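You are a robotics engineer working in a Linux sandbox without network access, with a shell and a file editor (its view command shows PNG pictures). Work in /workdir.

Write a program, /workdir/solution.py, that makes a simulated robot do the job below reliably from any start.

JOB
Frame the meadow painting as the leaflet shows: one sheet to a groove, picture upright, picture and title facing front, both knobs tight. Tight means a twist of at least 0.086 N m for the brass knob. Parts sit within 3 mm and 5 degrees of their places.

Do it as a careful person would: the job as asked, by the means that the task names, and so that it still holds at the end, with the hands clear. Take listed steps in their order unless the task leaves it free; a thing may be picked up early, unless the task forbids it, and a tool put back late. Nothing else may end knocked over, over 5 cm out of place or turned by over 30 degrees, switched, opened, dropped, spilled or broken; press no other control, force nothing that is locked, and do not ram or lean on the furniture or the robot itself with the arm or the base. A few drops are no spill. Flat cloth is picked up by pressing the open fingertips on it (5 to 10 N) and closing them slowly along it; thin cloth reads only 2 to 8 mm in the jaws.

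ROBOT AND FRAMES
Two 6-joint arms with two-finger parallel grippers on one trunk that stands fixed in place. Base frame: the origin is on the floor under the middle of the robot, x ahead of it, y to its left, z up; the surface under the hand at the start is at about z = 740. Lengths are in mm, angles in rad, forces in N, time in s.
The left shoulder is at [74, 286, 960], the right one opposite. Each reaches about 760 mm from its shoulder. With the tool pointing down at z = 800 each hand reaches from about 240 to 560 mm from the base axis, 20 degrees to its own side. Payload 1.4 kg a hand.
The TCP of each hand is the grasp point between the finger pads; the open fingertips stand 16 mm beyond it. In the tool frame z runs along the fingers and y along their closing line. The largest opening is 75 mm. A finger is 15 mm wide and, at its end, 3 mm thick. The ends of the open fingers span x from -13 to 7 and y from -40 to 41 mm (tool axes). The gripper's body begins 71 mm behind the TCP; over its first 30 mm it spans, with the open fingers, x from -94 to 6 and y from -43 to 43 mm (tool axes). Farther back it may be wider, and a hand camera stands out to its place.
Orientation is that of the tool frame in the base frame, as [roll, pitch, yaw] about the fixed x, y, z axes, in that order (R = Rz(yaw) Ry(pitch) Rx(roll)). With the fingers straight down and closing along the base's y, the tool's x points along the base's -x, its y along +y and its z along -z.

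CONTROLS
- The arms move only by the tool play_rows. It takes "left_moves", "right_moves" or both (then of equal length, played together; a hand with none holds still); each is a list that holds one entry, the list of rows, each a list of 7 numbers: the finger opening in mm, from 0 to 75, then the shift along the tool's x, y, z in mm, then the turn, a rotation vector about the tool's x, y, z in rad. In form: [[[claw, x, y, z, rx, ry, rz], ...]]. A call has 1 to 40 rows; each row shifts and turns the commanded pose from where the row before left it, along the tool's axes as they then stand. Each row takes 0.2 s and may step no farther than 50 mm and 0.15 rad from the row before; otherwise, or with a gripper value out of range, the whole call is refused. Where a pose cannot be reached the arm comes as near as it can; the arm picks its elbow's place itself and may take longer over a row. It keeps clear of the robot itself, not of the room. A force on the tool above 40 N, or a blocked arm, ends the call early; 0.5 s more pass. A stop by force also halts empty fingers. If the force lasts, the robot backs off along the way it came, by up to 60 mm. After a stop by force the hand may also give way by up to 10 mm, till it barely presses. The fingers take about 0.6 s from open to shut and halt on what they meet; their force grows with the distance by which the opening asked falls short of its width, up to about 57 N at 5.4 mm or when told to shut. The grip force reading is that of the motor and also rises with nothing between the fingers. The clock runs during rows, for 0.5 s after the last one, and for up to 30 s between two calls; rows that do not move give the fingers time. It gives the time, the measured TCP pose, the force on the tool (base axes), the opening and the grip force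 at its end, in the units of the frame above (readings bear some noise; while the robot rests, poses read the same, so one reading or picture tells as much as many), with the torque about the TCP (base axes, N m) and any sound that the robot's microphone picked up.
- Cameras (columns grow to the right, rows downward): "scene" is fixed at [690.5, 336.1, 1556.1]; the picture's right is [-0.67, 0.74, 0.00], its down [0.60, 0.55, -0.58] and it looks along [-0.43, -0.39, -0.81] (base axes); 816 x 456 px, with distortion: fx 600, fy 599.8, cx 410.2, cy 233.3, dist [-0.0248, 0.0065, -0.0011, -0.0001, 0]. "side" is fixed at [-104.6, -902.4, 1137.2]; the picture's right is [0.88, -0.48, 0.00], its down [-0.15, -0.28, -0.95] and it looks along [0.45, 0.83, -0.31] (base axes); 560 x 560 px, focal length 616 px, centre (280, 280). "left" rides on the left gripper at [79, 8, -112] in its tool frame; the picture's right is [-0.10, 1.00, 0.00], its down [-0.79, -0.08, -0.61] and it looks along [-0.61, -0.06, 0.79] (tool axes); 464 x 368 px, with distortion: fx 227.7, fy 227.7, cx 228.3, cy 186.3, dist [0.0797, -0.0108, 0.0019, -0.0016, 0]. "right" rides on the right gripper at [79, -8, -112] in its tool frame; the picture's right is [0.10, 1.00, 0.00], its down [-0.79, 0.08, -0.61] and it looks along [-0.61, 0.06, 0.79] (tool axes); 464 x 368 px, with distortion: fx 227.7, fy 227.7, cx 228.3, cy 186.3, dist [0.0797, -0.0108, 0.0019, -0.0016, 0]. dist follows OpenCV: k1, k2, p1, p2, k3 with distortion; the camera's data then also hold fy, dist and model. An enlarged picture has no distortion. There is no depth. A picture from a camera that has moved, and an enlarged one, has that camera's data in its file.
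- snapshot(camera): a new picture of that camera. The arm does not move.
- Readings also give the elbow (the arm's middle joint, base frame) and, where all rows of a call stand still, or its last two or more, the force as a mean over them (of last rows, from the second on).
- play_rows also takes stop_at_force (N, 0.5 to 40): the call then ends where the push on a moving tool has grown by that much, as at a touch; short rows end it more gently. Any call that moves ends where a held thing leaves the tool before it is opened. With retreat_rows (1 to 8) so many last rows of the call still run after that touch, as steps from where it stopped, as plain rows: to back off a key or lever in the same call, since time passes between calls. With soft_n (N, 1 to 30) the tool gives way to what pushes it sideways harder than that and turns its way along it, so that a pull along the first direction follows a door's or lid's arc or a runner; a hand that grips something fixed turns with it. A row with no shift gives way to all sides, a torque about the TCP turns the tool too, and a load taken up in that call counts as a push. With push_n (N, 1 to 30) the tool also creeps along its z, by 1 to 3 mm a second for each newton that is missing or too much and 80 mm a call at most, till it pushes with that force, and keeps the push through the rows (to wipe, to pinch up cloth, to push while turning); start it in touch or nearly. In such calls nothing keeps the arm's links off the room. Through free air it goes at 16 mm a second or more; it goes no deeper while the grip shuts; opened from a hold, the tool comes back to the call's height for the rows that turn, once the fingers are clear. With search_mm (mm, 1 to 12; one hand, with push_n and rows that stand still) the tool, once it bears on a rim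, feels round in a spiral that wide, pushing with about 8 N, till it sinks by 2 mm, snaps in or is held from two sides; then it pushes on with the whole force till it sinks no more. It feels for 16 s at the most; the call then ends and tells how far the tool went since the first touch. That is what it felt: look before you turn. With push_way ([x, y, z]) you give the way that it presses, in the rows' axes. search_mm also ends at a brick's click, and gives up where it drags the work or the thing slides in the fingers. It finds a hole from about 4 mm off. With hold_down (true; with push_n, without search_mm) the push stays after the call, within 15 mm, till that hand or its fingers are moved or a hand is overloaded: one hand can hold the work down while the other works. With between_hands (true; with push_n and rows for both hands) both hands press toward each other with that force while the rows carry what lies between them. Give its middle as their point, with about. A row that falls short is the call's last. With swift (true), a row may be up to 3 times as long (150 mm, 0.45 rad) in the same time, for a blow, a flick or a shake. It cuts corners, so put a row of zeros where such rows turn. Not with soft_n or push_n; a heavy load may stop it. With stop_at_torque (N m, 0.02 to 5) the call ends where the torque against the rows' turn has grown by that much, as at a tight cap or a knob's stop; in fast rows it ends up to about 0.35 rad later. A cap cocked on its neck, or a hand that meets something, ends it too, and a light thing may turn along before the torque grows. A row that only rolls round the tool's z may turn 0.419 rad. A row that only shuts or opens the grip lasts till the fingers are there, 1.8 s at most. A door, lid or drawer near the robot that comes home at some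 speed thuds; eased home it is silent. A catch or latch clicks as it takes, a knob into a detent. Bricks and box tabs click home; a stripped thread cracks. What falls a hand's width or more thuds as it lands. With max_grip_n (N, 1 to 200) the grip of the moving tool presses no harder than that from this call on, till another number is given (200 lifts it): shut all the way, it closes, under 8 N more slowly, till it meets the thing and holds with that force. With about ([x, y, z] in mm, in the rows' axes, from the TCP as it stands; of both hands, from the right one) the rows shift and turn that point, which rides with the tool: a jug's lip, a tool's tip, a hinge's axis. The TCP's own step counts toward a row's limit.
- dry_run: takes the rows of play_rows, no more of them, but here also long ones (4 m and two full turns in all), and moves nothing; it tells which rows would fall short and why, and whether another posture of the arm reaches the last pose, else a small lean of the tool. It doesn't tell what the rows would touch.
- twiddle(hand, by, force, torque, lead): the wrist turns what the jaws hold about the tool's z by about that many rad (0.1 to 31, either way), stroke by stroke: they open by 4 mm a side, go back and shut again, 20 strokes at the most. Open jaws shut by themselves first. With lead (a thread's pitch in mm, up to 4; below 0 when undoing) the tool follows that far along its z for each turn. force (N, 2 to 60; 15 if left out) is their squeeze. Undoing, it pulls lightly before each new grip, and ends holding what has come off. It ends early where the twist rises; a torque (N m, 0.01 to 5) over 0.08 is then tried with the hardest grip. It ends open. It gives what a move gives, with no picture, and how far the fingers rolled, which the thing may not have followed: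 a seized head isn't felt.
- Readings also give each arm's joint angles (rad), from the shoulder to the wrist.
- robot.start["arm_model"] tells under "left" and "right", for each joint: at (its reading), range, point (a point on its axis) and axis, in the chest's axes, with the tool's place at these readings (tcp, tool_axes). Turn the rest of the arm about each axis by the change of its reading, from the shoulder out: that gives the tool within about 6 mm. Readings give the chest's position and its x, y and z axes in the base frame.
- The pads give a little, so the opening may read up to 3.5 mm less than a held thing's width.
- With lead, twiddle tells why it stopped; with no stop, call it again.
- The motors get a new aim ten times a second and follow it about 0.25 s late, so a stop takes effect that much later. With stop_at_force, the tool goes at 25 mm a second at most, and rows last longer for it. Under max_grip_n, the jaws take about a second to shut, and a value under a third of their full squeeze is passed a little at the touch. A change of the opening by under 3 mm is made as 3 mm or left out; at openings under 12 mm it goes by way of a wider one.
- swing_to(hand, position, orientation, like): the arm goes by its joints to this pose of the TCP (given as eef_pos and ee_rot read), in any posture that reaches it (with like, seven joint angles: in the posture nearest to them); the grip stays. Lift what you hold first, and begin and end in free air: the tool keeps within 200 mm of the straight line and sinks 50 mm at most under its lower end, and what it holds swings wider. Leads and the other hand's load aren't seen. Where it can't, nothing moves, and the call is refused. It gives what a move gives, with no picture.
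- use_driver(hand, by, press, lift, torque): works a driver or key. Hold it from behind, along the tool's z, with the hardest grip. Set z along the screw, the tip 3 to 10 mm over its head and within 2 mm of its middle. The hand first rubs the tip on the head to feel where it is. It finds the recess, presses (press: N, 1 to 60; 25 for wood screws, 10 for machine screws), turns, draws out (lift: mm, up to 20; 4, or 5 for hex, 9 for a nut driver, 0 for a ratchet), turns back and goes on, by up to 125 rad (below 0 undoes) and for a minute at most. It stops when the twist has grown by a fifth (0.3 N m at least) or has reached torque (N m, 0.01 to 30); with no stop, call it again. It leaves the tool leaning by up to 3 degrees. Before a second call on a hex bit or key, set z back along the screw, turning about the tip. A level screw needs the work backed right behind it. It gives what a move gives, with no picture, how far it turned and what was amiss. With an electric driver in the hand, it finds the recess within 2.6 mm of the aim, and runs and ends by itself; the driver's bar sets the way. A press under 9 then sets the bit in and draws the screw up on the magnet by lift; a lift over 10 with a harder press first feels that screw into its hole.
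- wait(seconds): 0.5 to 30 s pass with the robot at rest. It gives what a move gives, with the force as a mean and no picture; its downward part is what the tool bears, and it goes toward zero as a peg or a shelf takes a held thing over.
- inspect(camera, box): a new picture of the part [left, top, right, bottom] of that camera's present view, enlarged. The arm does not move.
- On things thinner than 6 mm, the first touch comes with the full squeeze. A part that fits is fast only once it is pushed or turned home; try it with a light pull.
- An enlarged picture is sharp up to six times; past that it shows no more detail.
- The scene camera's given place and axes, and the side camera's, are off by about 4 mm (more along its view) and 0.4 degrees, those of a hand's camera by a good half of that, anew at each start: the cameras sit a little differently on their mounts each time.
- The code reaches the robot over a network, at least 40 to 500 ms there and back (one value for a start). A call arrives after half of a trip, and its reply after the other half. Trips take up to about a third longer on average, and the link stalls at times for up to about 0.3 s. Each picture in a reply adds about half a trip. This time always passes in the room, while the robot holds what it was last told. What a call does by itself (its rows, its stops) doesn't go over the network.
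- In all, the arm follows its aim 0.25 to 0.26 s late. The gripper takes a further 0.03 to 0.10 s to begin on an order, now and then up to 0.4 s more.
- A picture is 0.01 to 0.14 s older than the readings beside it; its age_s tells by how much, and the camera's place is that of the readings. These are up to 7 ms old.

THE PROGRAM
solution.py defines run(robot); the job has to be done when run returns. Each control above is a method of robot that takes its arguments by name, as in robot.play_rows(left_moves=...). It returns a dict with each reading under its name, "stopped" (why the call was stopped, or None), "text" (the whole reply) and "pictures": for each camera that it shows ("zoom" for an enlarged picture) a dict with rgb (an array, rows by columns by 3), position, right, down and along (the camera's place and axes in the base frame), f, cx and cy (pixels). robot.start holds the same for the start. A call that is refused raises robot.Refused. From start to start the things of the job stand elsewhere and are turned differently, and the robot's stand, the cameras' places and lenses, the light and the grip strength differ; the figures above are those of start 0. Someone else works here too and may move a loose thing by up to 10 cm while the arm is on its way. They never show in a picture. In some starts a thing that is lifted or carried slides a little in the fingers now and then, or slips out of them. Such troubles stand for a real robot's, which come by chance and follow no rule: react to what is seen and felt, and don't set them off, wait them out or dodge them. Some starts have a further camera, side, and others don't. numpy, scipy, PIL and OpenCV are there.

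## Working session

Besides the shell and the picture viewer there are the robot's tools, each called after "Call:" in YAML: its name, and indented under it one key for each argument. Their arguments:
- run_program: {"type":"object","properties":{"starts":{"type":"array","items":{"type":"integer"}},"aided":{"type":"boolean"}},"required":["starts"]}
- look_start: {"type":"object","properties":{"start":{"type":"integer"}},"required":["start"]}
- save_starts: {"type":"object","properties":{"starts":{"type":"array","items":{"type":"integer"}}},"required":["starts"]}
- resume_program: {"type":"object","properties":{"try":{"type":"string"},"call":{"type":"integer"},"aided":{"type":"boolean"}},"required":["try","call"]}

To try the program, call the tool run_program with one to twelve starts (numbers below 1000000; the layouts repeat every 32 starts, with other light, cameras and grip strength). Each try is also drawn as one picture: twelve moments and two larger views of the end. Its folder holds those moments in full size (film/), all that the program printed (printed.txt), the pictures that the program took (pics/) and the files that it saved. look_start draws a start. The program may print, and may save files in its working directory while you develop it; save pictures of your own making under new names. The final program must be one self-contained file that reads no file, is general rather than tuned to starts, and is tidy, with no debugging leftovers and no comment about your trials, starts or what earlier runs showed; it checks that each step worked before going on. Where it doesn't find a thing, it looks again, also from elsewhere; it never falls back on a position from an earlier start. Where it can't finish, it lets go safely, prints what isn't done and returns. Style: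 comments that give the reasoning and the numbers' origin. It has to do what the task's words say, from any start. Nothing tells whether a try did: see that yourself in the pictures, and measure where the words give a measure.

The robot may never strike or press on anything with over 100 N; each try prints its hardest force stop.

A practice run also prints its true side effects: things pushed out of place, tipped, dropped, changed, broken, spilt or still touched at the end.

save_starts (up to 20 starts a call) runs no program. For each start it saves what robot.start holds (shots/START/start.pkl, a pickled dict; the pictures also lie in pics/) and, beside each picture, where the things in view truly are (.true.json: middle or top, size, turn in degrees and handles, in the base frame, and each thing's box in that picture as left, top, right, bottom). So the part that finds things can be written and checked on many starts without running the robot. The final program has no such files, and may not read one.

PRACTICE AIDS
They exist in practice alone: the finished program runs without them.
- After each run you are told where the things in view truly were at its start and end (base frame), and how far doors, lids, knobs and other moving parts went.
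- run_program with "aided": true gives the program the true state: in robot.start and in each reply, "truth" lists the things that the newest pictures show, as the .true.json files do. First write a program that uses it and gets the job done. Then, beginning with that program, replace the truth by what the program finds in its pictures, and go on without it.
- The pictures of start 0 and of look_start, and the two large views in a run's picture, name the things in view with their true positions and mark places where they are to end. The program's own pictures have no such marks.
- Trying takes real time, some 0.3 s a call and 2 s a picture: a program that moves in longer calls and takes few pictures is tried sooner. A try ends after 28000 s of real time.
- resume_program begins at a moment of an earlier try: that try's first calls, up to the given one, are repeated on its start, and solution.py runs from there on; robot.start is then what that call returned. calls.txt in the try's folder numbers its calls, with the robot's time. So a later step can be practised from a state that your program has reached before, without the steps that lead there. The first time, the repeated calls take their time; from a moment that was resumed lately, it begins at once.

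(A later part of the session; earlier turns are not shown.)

```bash
cd /workdir && . dev/env && cat dev/src/[a-z]_*.py > solution.py && python -m py_compile solution.py && md5sum solution.py && cp solution.py dev/final_048.py && sed -n 1,60p solution.py && grep -n -i -E 'open\(|pickle|truth|\.json|debug|trial|earlier run|practice|start [0-9]' solution.py; python -m pyflakes solution.py 2>&1 | head -3; cat dev/src/b_shapes.py
```

```text
b9a1f610afdcb5d49aff1b7a7fc65196  solution.py
"""Frame the meadow painting as the leaflet shows.

The hands are read some millimetres and degrees off, and a sheet has 0.5 mm of room a side in its groove. So the
program fits edge models of the kit to the pictures: first to find the things and the flaws of the arms, and then,
before each part goes in, to see how it lies to the frame. Each step is checked by eye, by the jaws' opening or by
how far the hand got, and begun anew if it went wrong.
"""

import copy
import functools
import itertools

import cv2
import numpy as np
from scipy.linalg import eigh
from scipy.optimize import least_squares
from scipy.sparse.csgraph import dijkstra
from scipy.spatial import ConvexHull, cKDTree
from scipy.spatial.distance import cdist
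from scipy.spatial.transform import Rotation

DEG = np.pi / 180
X, Y, Z = np.eye(3)


# ---------------------------------------------------------------------------
# Rigid poses: 4 x 4 matrices or stacks of them, lengths in mm
# ---------------------------------------------------------------------------

def rot(vector):
    if np.ndim(vector) > 1:
        return Rotation.from_rotvec(vector).as_matrix()
    return cv2.Rodrigues(np.asarray(vector, float))[0]


def rotvec(matrix):
    return Rotation.from_matrix(matrix[..., :3, :3]).as_rotvec()


def frame(rotation=np.eye(3), position=(0, 0, 0)):
    pose = np.zeros(np.shape(rotation)[:-2] + (4, 4))
    pose[..., :3, :3], pose[..., :3, 3], pose[..., 3, 3] = rotation, position, 1
    return pose


def shift(x=0.0, y=0.0, z=0.0):
    return frame(position=(x, y, z))


def turn(axis, degrees):
    return frame(rot(np.asarray(axis) * degrees * DEG))


def inv(pose):
    back = np.swapaxes(pose[..., :3, :3], -1, -2)
    return frame(back, -(back @ pose[..., :3, 3:])[..., 0])


def twist(six):
    return frame(rot(six[..., 3:]), six[..., :3])
python3.13: No module named pyflakes


# ---------------------------------------------------------------------------
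# The kit, measured in enlarged pictures. All bodies have x toward the back of
# the frame, y to its left and z up.
# ---------------------------------------------------------------------------

TABLE_Z = 740.0
FOOT_Z, BOARD_Z, RACK_Z = 762.0, 761.0, 749.0  # top faces, which hold the origins of these three
FRAME_X = 14.0  # plane of the frame on the foot
POST_Y = 64.0
POST_HEIGHT, STUD_HEIGHT = 157.0, 28.0
POST_TENON, RAIL_TENON, TITLE_TENON = 16.0, 10.0, 8.0
RAIL_LENGTH = 100.6
RAIL_FLOOR = 14.0  # the sheets stand on the floor of the bottom rail's channel
GROOVE_PITCH, GROOVE_WIDTH = 6.2, 3.1
SHEET_WIDTH, SHEET_HEIGHT = 112.0, 148.0
TOP_HEIGHT = 20.0
THREAD, PITCH = 4.6, 0.8  # a knob slides down its stud to this height; from there on it is screwed
SHEETS = ["backing board", "meadow painting", "window mount", "clear pane"]  # from the rear groove to the front one
POSTS, KNOBS = ["first upright", "second upright"], ["first knob", "second knob"]


def foot_shape():
    shape = Shape().box(span(0, 96), span(0, 190), (-20, 0))
    for side in (-1, 1):
        shape.rim(span(FRAME_X, 22.8), span(side * POST_Y, 12.8), 0)
    return shape.rim(span(FRAME_X, 10.8), span(0, 60.8), 0).rim(span(-29, 8.8), span(0, 40.8), 0)


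def board_shape():
    shape = Shape().box(span(0, 190), span(0, 260), (-20.7, 0))
    return shape.rim(span(0, 8.8), span(85, 40.8), 0).rim(span(45, 10.8), span(-65, 60.8), 0)


def rack_shape():
    shape = Shape().box(span(0, 160), span(0, 280), (-8, 0))
    for x, y, side in itertools.product((-50, 52), (-70, 70), (-1, 1)):
        shape.box(span(x + side * 5.5, 8), span(y, 80), (0, 22))
    return shape


def post_shape():
    """Origin on the shoulder above the tenon; the grooves face +y."""
    shape, top = Shape(), POST_HEIGHT
    shape.block((-16, 16), (-7, 7), (0, top)).tenon(11, 6, POST_TENON)
    shape.rod(0, 0, (top, top + STUD_HEIGHT - 1), 2.4).rim((-16, 16), (-7, 7), top)
    shape.line((-16, 13, 0), (-16, -7, 0), (16, -7, 0), (16, 13, 0))
    walls = [-16] + [k * GROOVE_PITCH + s * GROOVE_WIDTH / 2 for k in (-1.5, -0.5, 0.5, 1.5) for s in (-1, 1)] + [16]
    for a, b in zip(walls[::2], walls[1::2]):
        # The last 4 mm of each rib are bevelled as a lead-in for the sheets.
        shape.block((a, b), (7, 13), (0, top - 2)).line((a, 13, 0), (b, 13, 0))
    for x in walls:
        # One rib looks like the next, so in full length they would outvote the edges that tell them apart.
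        shape.line((x, 13, top - 4), (x, 13, 0 if abs(x) == 16 else top - 30))
    return shape.line((-16, -7, 0), (-16, -7, top)).line((16, -7, 0), (16, -7, top))


def rail_shape():
    """Origin on the shoulder above the tenon."""
    ys = span(0, RAIL_LENGTH)
    half = [(16, 0), (16, 20), (11.7, 20), (11.7, RAIL_FLOOR)]
    shape = Shape().profile(half + [(-x, z) for x, z in half[::-1]], ys).tenon(5, 30, RAIL_TENON)
    return shape.block((-16, 16), ys, (0, RAIL_FLOOR)).block((-16, -11.7), ys, (0, 20)).block((11.7, 16), ys, (0, 20))


def top_shape():
    """Origin under the middle. Only the channel for the sheets tells the underside from the top."""
    shape = Shape().box(span(0, 32), span(0, 142), (0, TOP_HEIGHT)).rim(span(0, 23.7), span(0, 116.3), 0)
    for y, z in itertools.product((-POST_Y, POST_Y), (0, TOP_HEIGHT)):
        shape.ring(0, y, z, 3.15, 8)
    return shape


def title_shape():
    """Origin on the shoulder above the tenon; the plate is on the sloping face."""
    section, ys = [(-8, 0), (8, 0), (8, 16), (0, 16), (-8, 2)], span(0, 68)
    shape = Shape().profile(section, ys).solid([(x, y, z) for x, z in section for y in ys])
    low, high = (-7.5, 3.5), (-1.1, 14.8)
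    shape.line(*[(x, y, z) for (x, z), y in ((low, -31), (low, 31), (high, 31), (high, -31), (low, -31))])
    return shape.tenon(4, 20, TITLE_TENON)


def knob_shape():
    """Origin under the middle: a knurled collar with a ball on it."""
    return Shape().rod(0, 0, (1.5, 10), 8.9).ring(0, 0, 10, 8.9).ball((0, 0, 15.3), 6.3)


def sheet_shape(side=0.0, end=0.0, window=False):
    """Origin under the middle of the lower edge. A picture or a window may leave borders of these widths."""
    xs, ys, zs = (-1, 1), span(0, SHEET_WIDTH), (0, SHEET_HEIGHT)
    shape, (a, b), (c, d) = Shape().box(xs, ys, zs), span(0, SHEET_WIDTH - 2 * side), (end, SHEET_HEIGHT - end)
    for x in xs[:bool(side) + window]:
        shape.line((x, a, c), (x, b, c), (x, b, d), (x, a, d), (x, a, c))
    if window:
        shape.opaque = (Shape().block(xs, (ys[0], a), zs).block(xs, (b, ys[1]), zs)
                        .block(xs, ys, (0, c)).block(xs, ys, (d, SHEET_HEIGHT)).solids)
    return shape


def leaflet_shape():
    """Origin under the lower edge of its sheet, which leans back by 30 degrees on a stand with two ribs."""
    shape = Shape().line((0, -210, 1), (153, -210, 265), (153, 210, 265), (0, 210, 1)).rim((0, 193), (-210, 210), 1)
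    shape.solid([(x + back, y, z) for x, z in ((0, 0), (153, 265)) for y in (-210, 210) for back in (0, 2)])
    for rib in (-126, 126):
        shape.line((5, rib, 1), (183, rib, 1), (123, rib, 210))
        shape.solid([(x, y, z) for x, z in ((2, 0), (183, 0), (123, 210)) for y in span(rib, 2)])
    return shape


# The robot's mast, and the table.
SURROUNDINGS = Shape().block((-100, 30), span(0, 120), (860, 1800)).block((0, 2000), span(0, 3000), (0, TABLE_Z))
# Till the large things are found, the hands stay above the uprights' studs, and farther out above the leaflet.
UNEXPLORED = copy.deepcopy(SURROUNDINGS).block((170, 2000), span(0, 3000), (0, 935))
UNEXPLORED.block((600, 2000), span(0, 3000), (0, 985))

SHAPES = {"slab": Shape().box((-80, 164), span(0, 868), (796, 860)),  # the arms stand on it
          "leaflet": leaflet_shape(), "foot": foot_shape(), "board": board_shape(), "rack": rack_shape(),
          "bottom rail": rail_shape(), "top rail": top_shape(), "title block": title_shape(),
          **dict.fromkeys(POSTS, post_shape()), **dict.fromkeys(KNOBS, knob_shape()),
          **dict(zip(SHEETS, [sheet_shape(), sheet_shape(8, 10), sheet_shape(12, 16, True), sheet_shape(3, 3, True)]))}

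LARGE = {"board": BOARD_Z, "foot": FOOT_Z, "rack": RACK_Z, "leaflet": TABLE_Z}  # each with its origin's height
FAINT = ["board", "rack", *SHEETS, *KNOBS]  # pale, clear or shiny: a good part of their edges may not show

# Where the board and the rack keep their parts.
STORED = {POSTS[0]: ("board", shift(62, 85)), POSTS[1]: ("board", shift(62, 15)),
          KNOBS[0]: ("board", shift(-62, 105)), KNOBS[1]: ("board", shift(-62, 60)),
          "top rail": ("board", shift(-58, -45)),
          **{name: ("rack", shift(x, y)) for name, (x, y) in zip(SHEETS, [(52, -70), (52, 70), (-50, -70), (-50, 70)])}}
# The board has slots for these two as well, but they mostly lie about.
SLOTS = {"bottom rail": ("board", shift(45, -65)), "title block": ("board", shift(0, 85))}


# A finger is a wedge with a straight edge at x = 6. Its sections: z, the x of the slanting edge, thickness.
FINGER = np.array([(16, -6, 3), (-8, -26, 6), (-26, -44, 10), (-42, -66, 16), (-56, -95, 21), (-71, -95, 21)], float)


@functools.lru_cache(maxsize=None)
def hand_shape(opening):
    """The hand without its camera, in the tool's frame; measured in side views."""
    shape = Shape()
    for side in (-1, 1):
        for pair in zip(FINGER, FINGER[1:]):
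            shape.solid([(x, side * (opening / 2 + y), z) for z, far, thick in pair
                         for x, y in ((6, 0), (6, thick), (far, 0), (far, min(thick, 3 + thick / 3)))])
    shape.block((-95, 6), (-42, 42), (-93, -64)).block((-96, -73), (-14, 14), (-110, -93))
    return shape.rod(-44, 0, (-198, -93), 30)
```

Call:
run_program:
  starts: [20,21,22,23,24,25]

```text
start 20: the program ran to its end; ended at 1777 s after 1001 calls; force stops 0; side effects: none; picture: runs/048_start20/film.png
truly, at the start (base frame, mm): frame foot middle [487.0, -53.0, 751.0], turned -72.0 degrees; frame upright middle [549.0, -226.0, 845.0], turned -92.0 degrees; frame upright middle [546.0, -296.0, 845.0], turned -92.0 degrees; bottom rail middle [511.0, -482.0, 755.0], turned -13.0 degrees; top rail middle [424.0, -354.0, 771.0], turned -92.0 degrees; title block middle [323.0, -307.0, 752.0], turned 156.0 degrees; clear pane middle [397.0, 294.0, 823.0], turned -88.0 degrees; window mount middle [396.0, 154.0, 823.0], turned -88.0 degrees; meadow painting middle [499.0, 297.0, 823.0], turned -88.0 degrees; backing board middle [503.0, 157.0, 823.0], turned -88.0 degrees; brass knob middle [426.0, -204.0, 772.0], turned -92.0 degrees; brass knob middle [424.0, -249.0, 772.0], turned -92.0 degrees; sheet rack middle [447.0, 225.0, 755.0], turned -88.0 degrees; frame parts board middle [484.0, -311.0, 750.0], turned -92.0 degrees
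truly, at the end (base frame, mm): frame foot middle [440.0, -50.0, 751.0], turned -89.0 degrees; frame upright middle [456.0, -110.0, 846.0], turned -90.0 degrees; frame upright middle [453.0, 11.0, 846.0], turned 90.0 degrees; bottom rail middle [455.0, -50.0, 767.0], turned 91.0 degrees; top rail middle [454.0, -49.0, 929.0], turned 91.0 degrees; title block middle [411.0, -50.0, 766.0], turned -89.0 degrees; clear pane middle [445.0, -50.0, 850.0], turned -89.0 degrees; window mount middle [451.0, -50.0, 850.0], turned -89.0 degrees; meadow painting middle [457.0, -50.0, 850.0], turned -89.0 degrees; backing board middle [464.0, -50.0, 850.0], turned -89.0 degrees; brass knob middle [456.0, -113.0, 950.0], turned -113.0 degrees; brass knob middle [453.0, 14.0, 950.0], turned -177.0 degrees; frame parts board middle [484.0, -311.0, 750.0], turned -92.0 degrees; sheet rack middle [445.0, 225.0, 755.0], turned -89.0 degrees
The painting is framed.

start 21: the program ran to its end; ended at 2036 s after 975 calls; force stops 0; side effects: none; picture: runs/048_start21/film.png
truly, at the start (base frame, mm): frame foot middle [476.0, 12.0, 751.0], turned -83.0 degrees; frame upright middle [533.0, -200.0, 845.0], turned -101.0 degrees; frame upright middle [520.0, -269.0, 845.0], turned -101.0 degrees; bottom rail middle [488.0, -347.0, 766.0], turned -101.0 degrees; top rail middle [390.0, -309.0, 771.0], turned -101.0 degrees; title block middle [322.0, 73.0, 752.0], turned 108.0 degrees; clear pane middle [474.0, 375.0, 823.0], turned -115.0 degrees; window mount middle [411.0, 250.0, 823.0], turned -115.0 degrees; meadow painting middle [567.0, 332.0, 823.0], turned -115.0 degrees; backing board middle [508.0, 205.0, 823.0], turned -115.0 degrees; brass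 knob middle [414.0, -160.0, 772.0], turned -101.0 degrees; brass knob middle [406.0, -205.0, 772.0], turned -101.0 degrees; sheet rack middle [489.0, 291.0, 755.0], turned -115.0 degrees; frame parts board middle [456.0, -275.0, 750.0], turned -101.0 degrees
truly, at the end (base frame, mm): frame foot middle [437.0, 13.0, 751.0], turned -89.0 degrees; frame upright middle [453.0, -48.0, 847.0], turned -91.0 degrees; frame upright middle [450.0, 74.0, 847.0], turned 90.0 degrees; bottom rail middle [452.0, 13.0, 767.0], turned -89.0 degrees; top rail middle [451.0, 13.0, 929.0], turned -88.0 degrees; title block middle [408.0, 13.0, 766.0], turned -89.0 degrees; clear pane middle [442.0, 13.0, 850.0], turned -89.0 degrees; window mount middle [449.0, 13.0, 850.0], turned -89.0 degrees; meadow painting middle [454.0, 12.0, 850.0], turned -89.0 degrees; backing board middle [461.0, 12.0, 850.0], turned -89.0 degrees; brass knob middle [453.0, -50.0, 950.0], turned 180.0 degrees; brass knob middle [450.0, 76.0, 950.0], turned -94.0 degrees; frame parts board middle [455.0, -275.0, 750.0], turned -101.0 degrees; sheet rack middle [490.0, 291.0, 755.0], turned -115.0 degrees
Trouble: the second upright did not go in.
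Trouble: the first knob did not go in.
The painting is framed.

start 22: the program ran to its end; ended at 1879 s after 1006 calls; force stops 0; side effects: none; picture: runs/048_start22/film.png
truly, at the start (base frame, mm): frame foot middle [448.0, 4.0, 751.0], turned -93.0 degrees; frame upright middle [489.0, -183.0, 845.0], turned -100.0 degrees; frame upright middle [477.0, -252.0, 845.0], turned -100.0 degrees; bottom rail middle [416.0, -435.0, 756.0], turned 149.0 degrees; top rail middle [348.0, -293.0, 771.0], turned -100.0 degrees; title block middle [310.0, -37.0, 752.0], turned -15.0 degrees; clear pane middle [399.0, 390.0, 823.0], turned -113.0 degrees; window mount middle [339.0, 263.0, 823.0], turned -113.0 degrees; meadow painting middle [493.0, 349.0, 823.0], turned -113.0 degrees; backing board middle [437.0, 220.0, 823.0], turned -113.0 degrees; brass knob middle [370.0, -145.0, 772.0], turned -100.0 degrees; brass knob middle [362.0, -189.0, 772.0], turned -100.0 degrees; frame parts board middle [413.0, -259.0, 750.0], turned -100.0 degrees; sheet rack middle [416.0, 306.0, 755.0], turned -113.0 degrees; frame leaflet middle [686.0, 5.0, 873.0], turned -85.0 degrees
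truly, at the end (base frame, mm): frame foot middle [448.0, 5.0, 751.0], turned -94.0 degrees; frame upright middle [457.0, -57.0, 847.0], turned -95.0 degrees; frame upright middle [466.0, 64.0, 846.0], turned 84.0 degrees; bottom rail middle [462.0, 4.0, 767.0], turned -95.0 degrees; top rail middle [461.0, 4.0, 929.0], turned -94.0 degrees; title block middle [418.0, 7.0, 766.0], turned -94.0 degrees; clear pane middle [453.0, 5.0, 850.0], turned -94.0 degrees; window mount middle [459.0, 4.0, 850.0], turned -94.0 degrees; meadow painting middle [465.0, 4.0, 850.0], turned -94.0 degrees; backing board middle [471.0, 3.0, 850.0], turned -94.0 degrees; brass knob middle [457.0, -60.0, 950.0], turned 176.0 degrees; brass knob middle [467.0, 67.0, 950.0], turned -87.0 degrees; sheet rack middle [415.0, 306.0, 755.0], turned -114.0 degrees; frame parts board middle [412.0, -259.0, 750.0], turned -100.0 degrees
Trouble: the left hand was stopped: stopped in row 2 (left hand): the held thing left the tool; the commanded pose is now the measured one.
The painting is framed.

start 23: the program ran to its end; ended at 1771 s after 826 calls; force stops 0; side effects: none; picture: runs/048_start23/film.png
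truly, at the start (base frame, mm): frame foot middle [408.0, -142.0, 751.0], turned -103.0 degrees; frame upright middle [411.0, -325.0, 845.0], turned -79.0 degrees; frame upright middle [424.0, -394.0, 845.0], turned -79.0 degrees; bottom rail middle [241.0, -493.0, 754.0], turned -51.0 degrees; top rail middle [318.0, -478.0, 771.0], turned -79.0 degrees; title block middle [255.0, -201.0, 752.0], turned 8.0 degrees; clear pane middle [307.0, 208.0, 823.0], turned -85.0 degrees; window mount middle [315.0, 68.0, 823.0], turned -85.0 degrees; meadow painting middle [408.0, 217.0, 823.0], turned -85.0 degrees; backing board middle [421.0, 78.0, 823.0], turned -85.0 degrees; brass knob middle [286.0, -331.0, 772.0], turned -79.0 degrees; brass knob middle [294.0, -375.0, 772.0], turned -79.0 degrees; sheet rack middle [361.0, 143.0, 755.0], turned -85.0 degrees; frame parts board middle [366.0, -423.0, 750.0], turned -79.0 degrees; frame leaflet middle [633.0, -115.0, 873.0], turned -97.0 degrees
truly, at the end (base frame, mm): frame foot middle [435.0, -114.0, 751.0], turned -90.0 degrees; frame upright middle [449.0, -175.0, 847.0], turned -91.0 degrees; frame upright middle [449.0, -54.0, 847.0], turned 89.0 degrees; bottom rail middle [449.0, -114.0, 767.0], turned -91.0 degrees; top rail middle [448.0, -114.0, 929.0], turned -90.0 degrees; title block middle [405.0, -114.0, 766.0], turned -90.0 degrees; clear pane middle [440.0, -114.0, 850.0], turned -90.0 degrees; window mount middle [446.0, -115.0, 850.0], turned -90.0 degrees; meadow painting middle [452.0, -115.0, 850.0], turned -90.0 degrees; backing board middle [458.0, -115.0, 850.0], turned -90.0 degrees; brass knob middle [449.0, -178.0, 950.0], turned 16.0 degrees; brass knob middle [449.0, -51.0,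 950.0], turned -15.0 degrees; frame parts board middle [366.0, -423.0, 750.0], turned -79.0 degrees; sheet rack middle [361.0, 143.0, 755.0], turned -85.0 degrees
Trouble: the first upright did not go in.
The painting is framed.

start 24: the program ran to its end; ended at 742 s after 379 calls; force stops 0; side effects: none; picture: runs/048_start24/film.png
truly, at the start (base frame, mm): frame foot middle [552.0, 10.0, 751.0], turned -78.0 degrees; frame upright middle [585.0, -198.0, 845.0], turned -97.0 degrees; frame upright middle [576.0, -268.0, 845.0], turned -97.0 degrees; bottom rail middle [387.0, -97.0, 755.0], turned 16.0 degrees; top rail middle [449.0, -315.0, 771.0], turned -97.0 degrees; title block middle [384.0, 0.0, 752.0], turned -90.0 degrees; clear pane middle [436.0, 355.0, 823.0], turned -81.0 degrees; window mount middle [455.0, 216.0, 823.0], turned -81.0 degrees; meadow painting middle [537.0, 372.0, 823.0], turned -81.0 degrees; backing board middle [559.0, 233.0, 823.0], turned -81.0 degrees; brass knob middle [464.0, -166.0, 772.0], turned -97.0 degrees; brass knob middle [458.0, -210.0, 772.0], turned -97.0 degrees; frame parts board middle [512.0, -278.0, 750.0], turned -97.0 degrees; sheet rack middle [495.0, 294.0, 755.0], turned -81.0 degrees
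truly, at the end (base frame, mm): frame foot middle [494.0, 32.0, 751.0], turned -89.0 degrees; frame upright middle [510.0, -29.0, 846.0], turned -89.0 degrees; frame upright middle [506.0, 94.0, 846.0], turned 92.0 degrees; bottom rail middle [508.0, 33.0, 767.0], turned 91.0 degrees; top rail middle [449.0, -315.0, 771.0], turned -97.0 degrees; title block middle [384.0, 0.0, 752.0], turned -90.0 degrees; clear pane middle [436.0, 355.0, 823.0], turned -81.0 degrees; window mount middle [454.0, 216.0, 823.0], turned -81.0 degrees; meadow painting middle [536.0, 371.0, 823.0], turned -81.0 degrees; backing board middle [518.0, 34.0, 850.0], turned -88.0 degrees; brass knob middle [464.0, -166.0, 772.0], turned -97.0 degrees; brass knob middle [458.0, -210.0, 772.0], turned -97.0 degrees; sheet rack middle [495.0, 294.0, 755.0], turned -81.0 degrees; frame parts board middle [512.0, -278.0, 750.0], turned -97.0 degrees
Trouble: there is no way to take the meadow painting.
Trouble: there is no way to take the meadow painting.
Trouble: there is no way to take the meadow painting.
Trouble: there is no way to take the meadow painting.
Trouble: there is no way to take the meadow painting.
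Trouble: there is no way to take the meadow painting.
Trouble: there is no way to take the meadow painting.
Trouble: there is no way to take the meadow painting.
Trouble: there is no way to take the meadow painting.
Trouble: there is no way to take the meadow painting.
Stopped: 10 tries at one step have failed.
Not done: meadow painting, window mount, clear pane, top rail, first knob, second knob, title block.

start 25: the program ran to its end; ended at 3419 s after 1644 calls; force stops 0; side effects: none; picture: runs/048_start25/film.png
truly, at the start (base frame, mm): frame foot middle [388.0, -104.0, 751.0], turned -83.0 degrees; frame upright middle [443.0, -275.0, 845.0], turned -92.0 degrees; frame upright middle [440.0, -345.0, 845.0], turned -92.0 degrees; bottom rail middle [235.0, -328.0, 755.0], turned -51.0 degrees; top rail middle [317.0, -403.0, 771.0], turned -92.0 degrees; title block middle [293.0, -164.0, 752.0], turned -97.0 degrees; clear pane middle [323.0, 258.0, 823.0], turned -89.0 degrees; window mount middle [320.0, 118.0, 823.0], turned -89.0 degrees; meadow painting middle [425.0, 259.0, 823.0], turned -89.0 degrees; backing board middle [426.0, 119.0, 823.0], turned -89.0 degrees; brass knob middle [319.0, -253.0, 772.0], turned -92.0 degrees; brass knob middle [317.0, -298.0, 772.0], turned -92.0 degrees; sheet rack middle [372.0, 189.0, 755.0], turned -89.0 degrees; frame parts board middle [377.0, -360.0, 750.0], turned -92.0 degrees; frame leaflet middle [631.0, -100.0, 873.0], turned -97.0 degrees
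truly, at the end (base frame, mm): frame foot middle [429.0, -61.0, 751.0], turned -91.0 degrees; frame upright middle [442.0, -122.0, 847.0], turned -92.0 degrees; frame upright middle [444.0, -1.0, 847.0], turned 88.0 degrees; bottom rail middle [443.0, -61.0, 767.0], turned 89.0 degrees; top rail middle [443.0, -61.0, 929.0], turned 89.0 degrees; title block middle [399.0, -60.0, 766.0], turned -91.0 degrees; clear pane middle [434.0, -61.0, 850.0], turned -91.0 degrees; window mount middle [440.0, -61.0, 850.0], turned -91.0 degrees; meadow painting middle [446.0, -62.0, 850.0], turned -91.0 degrees; backing board middle [453.0, -62.0, 850.0], turned -91.0 degrees; brass knob middle [442.0, -125.0, 950.0], turned -103.0 degrees; brass knob middle [444.0, 2.0, 950.0], turned 23.0 degrees; frame parts board middle [377.0, -360.0, 750.0], turned -92.0 degrees; sheet rack middle [372.0, 189.0, 755.0], turned -89.0 degrees
Trouble: the first knob did not go in.
Trouble: the title block is not where it should be.
Trouble: the title block is nowhere to be seen.
Trouble: the title block is nowhere to be seen.
Trouble: the title block is nowhere to be seen.
Trouble: the title block is nowhere to be seen.
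The painting is framed.
```

```bash
cd /workdir; cat dev/logic.py; cat dev/src/e_grasps.py; ls runs/048_start25 | head; ls runs/048_start25/pics | wc -l
```

```text
# whole job on a perfect kinematic robot without vision: python dev/logic.py N...
exec(open('dev/off.py').read())
import traceback
class Dry(Fitter):
    def explore(s): pass
    def look(s,*a,**k): pass
    def measure(s,*a): pass
    def locate(s,n): s.lost.discard(n)
    def close_on(s,arm,name,g): s.robot.width[arm.hand]=g.widths[0]-.8;super().close_on(arm,name,g)
    def knob_gap(s,arm,name): s.robot.width[arm.hand]=17;s.poses[name][2,3]=max(TOP_Z,s.poses[name][2,3]-1.5);return s.poses[name][2,3]-TOP_Z
    def above(s,name): return max(super().above(name),0)
for _n in('take','hand_over','set_down','fit_part','screw','withdraw'):
    def f(s,*a,_n=_n):
        s.robot.steps.append(_n[:4]+''.join(':'+(x.hand[0] if isinstance(x,Arm) else sh(x)) for x in a if isinstance(x,(Arm,str))));return getattr(Fitter,_n)(s,*a)
    setattr(Dry,_n,f)
class Fake2(Fake):
    def play_rows(s,**k):
        r=super().play_rows(**k)
        for h,a in s.W.arms.items():
            if a.claw==0: r[h+'_gripper_width']=s.width[h];r[h+'_ft_torque']=[0,0,.2]
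        return r
for n in map(int,sys.argv[1:]):
    R=Fake2(n);R.steps=[];R.width=dict(left=18,right=18);W=truth_bench(Dry(R),all_truth(n));R.W=W;W.lost.clear();t=time.time()
    if n in LEAF: x,y,a=LEAF[n];W.put('leaflet',W.pose('foot')@level(x,y,TABLE_Z-FOOT_Z,a))
    exec(os.environ.get('PRE',''))
    try:
        for a in W.arms.values(): W.park(a)
        W.work();[W.finish(a) for a in W.arms.values()];res='OK'+str(W.undone())
    except Exception as e: res='FAIL '+(str(e) if isinstance(e,Trouble) else traceback.format_exc()[-700:])
    print(n,res,f'{time.time()-t:.0f}s calls {R.calls} rows {R.rows}',' '.join(x for x in R.steps if x[:4] not in('take','fit_','scre')),flush=True)


# ---------------------------------------------------------------------------
# How each part may be held, and where it belongs
# ---------------------------------------------------------------------------

class Grasps:
    """Poses of the tool in a part's frame, with the width between the pads and a cost for being awkward."""

    def __init__(self, tools=(), widths=(), costs=(), fits=()):
        self.tools, self.widths = np.reshape(tools, (-1, 4, 4)), np.reshape(widths, -1)
        self.costs, self.fits = np.reshape(costs, -1), np.reshape(fits, -1).astype(bool)

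    def __getitem__(self, pick):
        return Grasps(self.tools[pick], self.widths[pick], self.costs[pick], self.fits[pick])

    def add(self, spots, closing, width, tilts, toward=-Z, cost=0.0, fits=True):
        """The fingertips reach as far as the spots. Flat pads let the tool tilt only about their closing line.

        `fits` tells whether the part can be put in its place from such a hold, or only be carried.
        """
        for spot, sign, tilt in itertools.product(np.array(spots, float), (1, -1), tilts):
            along = rot(closing * tilt * DEG) @ toward
            axes = np.c_[np.cross(sign * closing, along), sign * closing, along]
            pad, tips = axes @ (-2, 0, 9), np.array([(-6, 0, 16), (6, 0, 16)]) @ axes.T
            tool = frame(axes, spot - pad + toward * (pad @ toward - (tips @ toward).max()))
            self.tools, self.widths = np.r_[self.tools, [tool]], np.r_[self.widths, width]
            self.costs = np.r_[self.costs, cost + abs(tilt) / 60 + np.linalg.norm(spot[:2]) / 100]
            self.fits = np.r_[self.fits, fits]
        return self


TILTS = range(-60, 61, 10)
SHEET_HOLD = 14.0  # so deep the fingers reach over a sheet's upper edge


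def post_grasps():
    grasps = Grasps()
    for closing, width, across, depth in ((X, 32, Y, 20), (Y, 20, X, 32)):
        grasps.add([(0, 3, POST_HEIGHT - 26)], closing, width, TILTS, cost=0.3 * closing[1])
        for side, z in itertools.product((-1, 1), (50, 70, 90, 110, 130)):
            grasps.add([(0, 3, z) + 9 * side * across], closing, width, range(-45, 46, 15), side * across, cost=1.0)
        # If it has fallen beside something, the fingers may only reach 8 mm down its sides.
        for side, z in itertools.product((-1, 1), (20, 60, 100, 140)):
            spot = (0, 3, z) + (8 - depth / 2) * side * across
            grasps.add([spot], closing, width, (-30, 0, 30), side * across, cost=3, fits=False)
    return grasps


def rail_grasps():
    grasps = Grasps().add([(0, y, 7) for y in (-25, 0, 25)], X, 32, range(-40, 41, 10))
    for side in (-1, 1):
        # For a rail on its side: from that side, at an end, where the tenon is not in the way.
        grasps.add([(3 * side, y, 10) for y in (-43, 43)], Z, 20, range(-45, 46, 15), -side * X, fits=False)
        # Askew, by two edges, for a rail that lies out of an upright hand's reach.
        askew = rot(side * 15 * DEG * Y)
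        grasps.add([(0, y, 6) for y in (-25, 25)], askew @ X, 34.5, range(-40, 41, 20), askew @ -Z, cost=2, fits=False)
    return grasps.add([(0, y, 16) for y in (-43, 43)], X, 32, range(-45, 46, 15), Z, fits=False)


def top_grasps():
    grasps = Grasps().add([(0, y, 4) for y in (-45, -22, 0, 22, 45)], X, 32, TILTS)
    # Lying on a side or upside down.
    for toward, closing, width in ((X, Z, 20), (-X, Z, 20), (Z, X, 32)):
        spots = [(0, y, 10) + 6 * toward for y in (-45, 45)]
        grasps.add(spots, closing, width, range(-45, 46, 15), toward, fits=False)
    return grasps


def title_grasps():
    # By its ends; tilted away from the plate's side, the hand would stand in the frame.
    grasps = Grasps().add([(0, 0, 2.5)], Y, 68, range(-70, -34, 5))
    grasps.add([(1, 0, 1)], Y, 68, range(-30, 61, 15), fits=False)
    # Lying on its back, or on its plate.
    grasps.add([(-3, 0, 2.5)], Y, 68, range(-70, -44, 5), cost=0.5)
    grasps.add([(5, 0, 6.5)], Y, 68, range(-60, 61, 15), X, fits=False)
    grasps.add([(-2, 0, 6.5)], Y, 68, range(-60, 61, 15), rot(120 * DEG * Y) @ -Z, fits=False)
    # Across, where there is no room at its ends. Only the strip below the plate is parallel to the back.
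    grasps.add([(0, y, -3) for y in (-22, 0, 22)], X, 16, range(-60, 61, 15), cost=2, fits=False)
    return grasps.add([(5.5, y, 4) for y in (-12, 12)], Z, 24, range(-60, 61, 15), X, cost=2, fits=False)


def knob_grasps():
    grasps = Grasps()
    for angle in range(0, 180, 20):
        grasps.add([(0, 0, 2)], rot(Z * angle * DEG) @ X, 18, range(-40, 41, 10))
    # For a knob on its side, the fingertips go just past its axis.
    return grasps.add([(0, -4.5, 7)], X, 18, range(-40, 71, 10), -Y, cost=1)


GRASPS = {
    # One finger goes into a mortise, the other round the foot's end.
    "foot": Grasps().add([(FRAME_X, side * 82.7, -6) for side in (-1, 1)], Y, 24.6, range(-40, 41, 10)),
    "bottom rail": rail_grasps(), "top rail": top_grasps(), "title block": title_grasps(),
    **dict.fromkeys(POSTS, post_grasps()), **dict.fromkeys(KNOBS, knob_grasps()),
    **dict.fromkeys(SHEETS, Grasps().add([(0, y, SHEET_HEIGHT - SHEET_HOLD) for y in (-42, -22, 0, 22, 42)], X, 2,
                                         range(-80, 81, 10)))}

# Holds for the other hand to keep a part by: the lower end of a tall one, and the middle of the title block.
RELAYS = {**dict.fromkeys(POSTS, Grasps().add([(0, 3, 12)], X, 32, range(-60, 61, 30), Z, fits=False)),
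          **dict.fromkeys(SHEETS, Grasps().add([(0, 0, SHEET_HOLD + 6)], X, 2, range(-60, 61, 30), Z, fits=False)),
          "title block": Grasps().add([(0, 0, -3)], X, 16, range(-30, 31, 15), fits=False)}
STROKE_HOLDS = [Grasps().add([(0, 0, 2)], X, 18, [tilt])[0] for tilt in sorted(range(-40, 41, 10), key=abs)]
SMALL = KNOBS + ["title block"]  # too small to be handed over to a grasp that fits them
TALL = POSTS + SHEETS  # they do not stand by themselves
BOARD_SPOTS = [(-62, 80, 0), (-50, 20, 0), (0, 30, 0), (-20, -40, 0)]  # on the board, clear of its slots

FLIP = turn(Z, 180)
TOP_Z = POST_HEIGHT + TOP_HEIGHT
# Each part's place in the foot's frame. The first upright and the first knob go to the right.
SEATS = {POSTS[0]: shift(FRAME_X, -POST_Y), POSTS[1]: shift(FRAME_X, POST_Y) @ FLIP, "bottom rail": shift(FRAME_X),
         **{name: shift(FRAME_X + (1.5 - k) * GROOVE_PITCH, 0, RAIL_FLOOR) for k, name in enumerate(SHEETS)},
         "top rail": shift(FRAME_X, 0, POST_HEIGHT),
         KNOBS[0]: shift(FRAME_X, -POST_Y, TOP_Z), KNOBS[1]: shift(FRAME_X, POST_Y, TOP_Z), "title block": shift(-29.7)}
# How far a part slides into its seat: the length of the tenon, the groove or the stud.
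DEPTHS = {**dict.fromkeys(POSTS, POST_TENON), "bottom rail": RAIL_TENON, "title block": TITLE_TENON,
          **dict.fromkeys(SHEETS, POST_HEIGHT - RAIL_FLOOR),
          "top rail": STUD_HEIGHT, **dict.fromkeys(KNOBS, STUD_HEIGHT - TOP_HEIGHT)}

# The hand does not fit between the uprights, so it leans to the front with the bottom rail, which rolls over
# its front edge into the slot when it is let go.
RAIL_ROLL = 38.0

# The points that have to meet an opening, in the part's frame.
SPOTS = {**dict.fromkeys(POSTS, [(0, 0, -POST_TENON)]), **dict.fromkeys(KNOBS, [(0, 0, 0)]),
         **dict.fromkeys(SHEETS, [(0, y, 0) for y in span(0, SHEET_WIDTH)]), "title block": [(0, 0, -TITLE_TENON)],
         "top rail": [(0, -POST_Y, 0), (0, POST_Y, 0)], "bottom rail": [(0, y, 0) for y in span(0, RAIL_LENGTH)]}
# Where shut fingertips press home the parts that are let go early. Behind its middle, the press also rights the rail.
PRESSES = {"bottom rail": Grasps().add([(5, y, RAIL_FLOOR) for y in (-5, 5)], Y, 0, range(-60, -29, 5)),
           **dict.fromkeys(SHEETS, Grasps().add([(0, y, SHEET_HEIGHT) for y in (-20, 0, 20)], X, 0, TILTS)
                           .add([(0, 0, SHEET_HEIGHT)], Y, 0, range(-30, 31, 10)))}


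def ways(name):
    """Each way into a part's seat, as poses in the foot's frame: from where it waits to where the hand lets go."""
    seat = SEATS[name]
    # An upright can slide a long way in the fingers without falling out, so it waits higher up.
    above = shift(z=DEPTHS[name] + (32 if name in POSTS else 12)) @ seat
    if name in SHEETS:
        # The studs leave a sheet only 5 mm a side, so it waits in front of them. The fingers are thicker than the
        # gap to the next sheet, so they let go early, and the groove guides the sheet the rest of the way.
        return [np.array([shift(-30) @ above, above, shift(z=80) @ seat, shift(z=SHEET_HOLD + 2.5) @ seat])]
    if name in KNOBS:
        return [np.array([above, shift(z=THREAD) @ seat]) @ turn(Z, angle) for angle in range(0, 360, 40)]
    found = np.array([above, blend(above, seat, 0.5), seat])
    if name == "bottom rail":
        rolled = seat @ shift(-18.6, 0, 0.5) @ turn(Y, -RAIL_ROLL) @ shift(16)
        found = np.array([shift(-42, 0, 45) @ rolled, shift(z=45) @ rolled, rolled])
    return [found, found @ FLIP] if name.endswith("rail") else [found]


def stands(name):
    """The poses in which a part may be set down at the origin: upright, unless it is tall, or on a side."""
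    poses = [np.eye(4)] * (name not in POSTS)
    poses += [turn(X, 90)] * (name in POSTS + KNOBS) + [turn(Y, 90)] * (name in POSTS or name in SLOTS)
    return [shift(z=max(-carry(pose, SHAPES[name].corners)[:, 2].min(), 0)) @ pose for pose in poses]


def open_width(name, width):
    """The opening on the way to and from a part: 3 mm a side in the foot's mortise, else up to 7.

    A sheet may lean either way in the rack, by 5 mm at its top.
    """
    return np.minimum(width + (7 if name == "foot" else 30 if name in SHEETS else 14), 75)
calls.txt
film
film.png
pics
printed.txt
solution.py
1350
```

Call:
save_starts:
  starts: [20,21,22,23,24,25]

```text
shots/20: start.pkl, pics/000_scene.true.json, pics/000_right.true.json, pics/000_left.true.json, pics/000_side.true.json
shots/21: start.pkl, pics/000_scene.true.json, pics/000_right.true.json, pics/000_left.true.json, pics/000_side.true.json
shots/22: start.pkl, pics/000_scene.true.json, pics/000_right.true.json, pics/000_left.true.json, pics/000_side.true.json
shots/23: start.pkl, pics/000_scene.true.json, pics/000_right.true.json, pics/000_left.true.json, pics/000_side.true.json
shots/24: start.pkl, pics/000_scene.true.json, pics/000_right.true.json, pics/000_left.true.json, pics/000_side.true.json
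shots/25: start.pkl, pics/000_scene.true.json, pics/000_right.true.json, pics/000_left.true.json, pics/000_side.true.json
```

View /workdir/runs/048_start24/film.png

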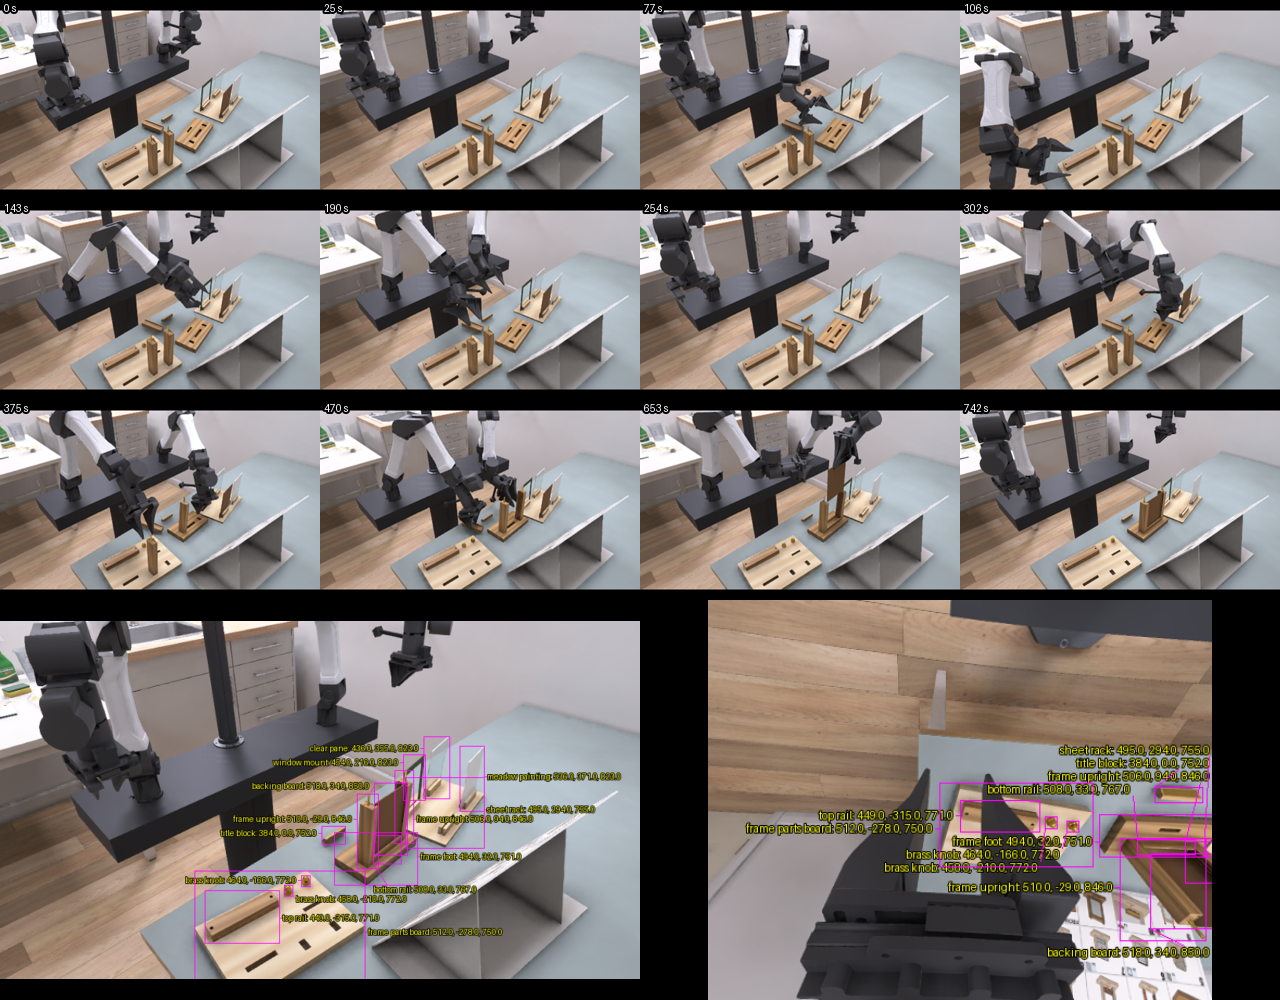

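```bash
cd /workdir && . dev/env && cat dev/dv.py | grep -A22 -E 'def (all_truth|truth_bench)' | head -70; cat dev/src/d_kin.py
```

```text
def all_truth(n):
    t={}
    for f in glob.glob(f'shots/{n}/pics/*.true.json'):
        for x in json.load(open(f))['things']: t[(x['name'],tuple(x['centre']))]=x
    return list(t.values())
def truth_bench(B,tr):
    t={x['name']:x for x in tr};P=true_world(tr);flat=spread((3,3,0),(0,0,1))
    for n in('foot','board','rack'): B.put(n,P[n])
    for n,(b,T) in STORED.items(): B.put(n,T,b)
    if 'frame leaflet' in t: L=tpose(t['frame leaflet']);L[2,3]=740;B.put('leaflet',L@shift(-96.5))
    else: B.put('leaflet',level(P['foot'][0,3]+110,P['foot'][1,3],740))
    for n in('bottom rail','title block'):
        if n in t: B.put(n,tpose(t[n])@turn(Y,t[n]['tilt'])@shift(z=-5 if n[0]=='b' else -4))
    return B
import glob


# ---------------------------------------------------------------------------
# The arms: where the readings put a hand, and where it truly is
# ---------------------------------------------------------------------------

HANDS = ["left", "right"]
JOINTS = [0, 1, 3, 4, 5, 6]  # the readings list seven joints; the third is a dummy
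LEVERS = np.array([450, 450, 350, 220, 180, 120])  # mm that the hand sweeps for a radian of each joint
STIFFNESS = np.array([80, 80, 80, 10, 10, 10])  # N m for a radian that a joint is held off its command
MASSES = np.array([0, 1.3, 1.0, 0.45, 0.4, 0.8])  # kg of each link; only the pattern of the sag rests on them

# What parts the true hand from its readings, as typical value and spread. The rows: the joints' zero (rad), their
# sag (rad per N m), their play (rad), the place of the arm's base, and the place of the camera on the hand.
FLAWS = np.array([np.zeros(6), np.array([0, 0.04, 0.04, 0.3, 0.5, 0]) * DEG,
                  np.array([0, 0, 0, 0.18, 0.15, 0.1]) * DEG, [0, 0, 0, 0, -0.9 * DEG, 0], np.zeros(6)])
FLAW_SPREAD = np.array([np.array([1, 1, 1, 2.3, 2.3, 2.5]) * DEG, np.array([0, 0.03, 0.05, 0.12, 0.4, 0]) * DEG,
                        np.array([0, 0, 0, 0.05, 0.1, 0.1]) * DEG, np.diag(spread((8, 4, 3), (0.3, 0.5, 0.1))),
                        np.diag(spread((2, 2, 3.5), 0.25))])


def wrap(angle):
    return (angle + np.pi) % (2 * np.pi) - np.pi


@functools.lru_cache(maxsize=None)
def hand_balls(opening):
    """Balls (x, y, z, radius) that fill the hand; the radii hold a margin that grows away from the fingertips."""
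    balls = []
    for z in (14.5, 10, 5, 0, -6, -13, -21, -30, -40, -51, -63):
        far, thick = (np.interp(-z, -FINGER[:, 0], FINGER[:, k]) for k in (1, 2))
        half = thick / 2
        for x in np.linspace(6 - half, far + half, int((6 - far) / (thick + 5)) + 2):
            balls += [(x, side * (opening / 2 + half), z, half + 0.8 + (14.5 - z) / 25) for side in (-1, 1)]
    balls += [(x, y, -78.5, 21) for x in (-82, -57, -32, -7) for y in (-29, -10, 10, 29)] + [(-84, 0, -100, 21)]
    balls += [(-44, 0, z, 36) for z in (-110, -140, -170)] + [(x, 0, -122, 17) for x in (0, 22, 44, 66)]
    return np.array(balls + [(88, y, -125, 25) for y in (-10, 10)])


class Arm:
    """A turret, three joints in one upright plane, and a yaw and a roll joint whose axes meet."""

    def __init__(self, start, hand):
        model = start["arm_model"][hand]
        chest = frame(np.array(start["chest axes"]).T, start["chest position"])
        self.hand = hand
        self.at, self.range = np.array(model["at"])[JOINTS], np.array(model["range"])[JOINTS]
        self.points = carry(chest, np.array(model["point"])[JOINTS])
        self.axes = unit(np.array(model["axis"])[JOINTS] @ chest[:3, :3].T)
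        self.tool = chest @ frame(Rotation.from_matrix(np.array(model["tool_axes"]).T).as_matrix(), model["tcp"])
        self.outward = np.cross(self.axes[1], Z)
        self.wrist = self.points[5] + self.axes[5] * ((self.points[4] - self.points[5]) @ self.axes[5])
        self.screws = frame(np.cross(np.eye(3), self.axes[:, None]), np.cross(self.points, self.axes))
        self.screws[:, 3, 3] = 0
        # Where the weight of each link bears.
        self.weights = np.r_[(self.points[:4] + self.points[1:5]) / 2,
                             carry(self.tool, [(-44, 0, -166), (-30, 0, -90)])]
        # Balls that fill the links: number of the link, middle, radius.
        yaw_motor = self.points[4] + 15 * unit(self.points[4] - self.wrist)
        self.limbs = [(k, self.points[k] + part * (self.points[k + 1] - self.points[k]), 55)
                      for k in (1, 2) for part in (0, 0.25, 0.5, 0.75)] + [(2, self.points[3], 48), (3, yaw_motor, 48)]
        self.flaws = FLAWS
        self.slack = np.eye(4)  # what the last picture showed of the true pose beyond the flaws
        self.aim = self.reading(start)  # the commanded pose, from which the rows count
        self.joints = self.goal = self.inverse(self.aim)[0]  # as read and as last asked for
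        self.trim = np.zeros(3)  # added to the command, against the joints' softness and friction
        self.trail = []  # the poses by which the hand came from free air to where it is
        self.ahead = []  # the postures that it is about to pass
        self.eye = inv(self.aim) @ Lens(start["pictures"][hand]).pose
        self.claw = self.opening = min(75, round(start[hand + "_gripper_width"]))  # as commanded and as read

    def reading(self, reply):
        rotation = Rotation.from_euler("xyz", reply[self.hand + "_ee_rot"]).as_matrix()
        return frame(rotation, reply[self.hand + "_eef_pos"])

    def links(self, joints):
        """How each link has moved from the model's own posture."""
        angle = (joints - self.at)[..., None, None]
        links = np.eye(4) + np.sin(angle) * self.screws + (1 - np.cos(angle)) * (self.screws @ self.screws)
        for k in range(1, 6):
            links[..., k, :, :] = links[..., k - 1, :, :] @ links[..., k, :, :]
        return links

    def forward(self, joints):
        """The tool's pose as it would be read."""
        return self.links(joints)[..., 5, :, :] @ self.tool

    def inverse(self, poses):
        """Joint angles (elbow up) for a stack of poses as read; NaN where a pose is out of reach."""
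        moved = np.reshape(poses, (-1, 4, 4)) @ inv(self.tool)
        base, normal, yaw, roll = self.points[0], self.axes[1], self.axes[4], self.axes[5]
        wrist = moved[:, :3, :3] @ self.wrist + moved[:, :3, 3] - base
        swing = np.arctan2(wrist @ normal, wrist @ self.outward)
        back = rot(-swing[:, None] * Z)
        rest = back @ moved[:, :3, :3]

        def flat(vector):  # in the arm's plane, a joint's turn is a product of complex numbers
            return vector @ Z + 1j * (vector @ self.outward)

        straight = np.cross(yaw, normal) * np.sign(np.cross(yaw, normal) @ roll)
        aside = np.cross(yaw, straight)
        lean_out = np.arcsin(np.clip(rest @ roll @ aside, -1, 1)) - np.arcsin(roll @ aside)
        pitch = np.angle(flat(rest @ roll) / flat(straight))
        upper, lower, palm = (flat(b - a) for a, b in zip(self.points[1:4], [*self.points[2:4], self.wrist]))
        reach = flat(np.einsum("nij,nj->ni", back, wrist)) - flat(self.points[1] - base) - palm * np.exp(1j * pitch)
        cosine = (np.abs(reach) ** 2 - abs(upper) ** 2 - abs(lower) ** 2) / (2 * abs(upper) * abs(lower))
        elbow = np.arccos(np.where(np.abs(cosine) < 1, cosine, np.nan)) - np.angle(lower / upper)
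        shoulder = wrap(np.angle(reach) - np.angle(upper + lower * np.exp(1j * np.nan_to_num(elbow))))
        rest = rotvec(rot(-lean_out[:, None] * yaw) @ rot(-pitch[:, None] * normal) @ rest)
        turns = np.c_[swing * np.sign(self.axes[0, 2]), shoulder, elbow, pitch - shoulder - elbow, lean_out,
                      rest @ roll]
        middle = self.range.mean(axis=1)
        return middle + wrap(self.at + turns - middle)

    def room(self, joints):
        """How far (rad) the joints are from their nearest end; below 0 if past it or out of reach."""
        # A straight elbow and a wrist yawed all the way are singular, so these ends count as nearer.
        low, high = self.range[:, 0] + (0, 0, 0.45, 0, 0.15, 0), self.range[:, 1] - (0, 0, 0, 0, 0.15, 0)
        return np.nan_to_num(np.minimum(joints - low, high - joints).min(axis=-1), nan=-1.0)

    def bend(self, joints, flaws):
        """By how much the true joints differ from their readings."""
        links = self.links(joints)
        points, weights = (np.einsum("...kij,kj->...ki", links[..., :3, :3], p) + links[..., :3, 3]
                           for p in (self.points, self.weights))
        axes = np.einsum("...kij,kj->...ki", links[..., :3, :3], self.axes)
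        beyond = np.triu(np.ones((6, 6))) * MASSES
        moments = (beyond @ weights - beyond.sum(axis=1)[:, None] * points) / 1000
        torque = (np.cross(moments, -9.81 * Z) * axes).sum(axis=-1)
        return flaws[0] + flaws[1] * torque + flaws[2] * np.tanh(torque / 0.15)

    def stand(self, flaws):
        base = shift(*self.points[0])
        return base @ twist(flaws[3]) @ inv(base)

    def model(self, joints, flaws):
        """The tool's true pose, if the arm has these flaws."""
        return self.stand(flaws) @ self.forward(joints + self.bend(joints, flaws))

    def pose(self, joints=None):
        return self.slack @ self.model(self.joints if joints is None else joints, self.flaws)

    def camera(self):
        """The camera's true pose in the tool's frame."""
        return self.eye @ twist(self.flaws[4])

    def solve(self, poses):
        """The joint readings at which the tool truly has these poses."""
        bent = self.inverse(inv(self.slack @ self.stand(self.flaws)) @ poses)
        joints = bent - self.bend(bent, self.flaws)
        return bent - self.bend(joints, self.flaws)

    def strain(self, point, force):
        """How far past their present angles to command the joints, for that point of the tool to exert a force."""
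        nudged = carry(self.forward(self.joints + 1e-3 * np.eye(6)), [point])[:, 0]
        moves = nudged - carry(self.forward(self.joints), point)
        return moves @ force / STIFFNESS  # mm for a thousandth of a radian are metres for a radian

    def balls(self, joints, tool_balls):
        """Middles, for each posture, and radii of the balls on the links and on the tool."""
        links = self.stand(self.flaws) @ self.links(joints + self.bend(joints, self.flaws))
        limbs = np.stack([links[:, k, :3, :3] @ middle + links[:, k, :3, 3] for k, middle, _ in self.limbs], axis=1)
        middles = np.concatenate([limbs, carry(self.slack @ links[:, 5] @ self.tool, tool_balls[:, :3])], axis=1)
        return middles, np.r_[[radius for _, _, radius in self.limbs], tool_balls[:, 3]]
```

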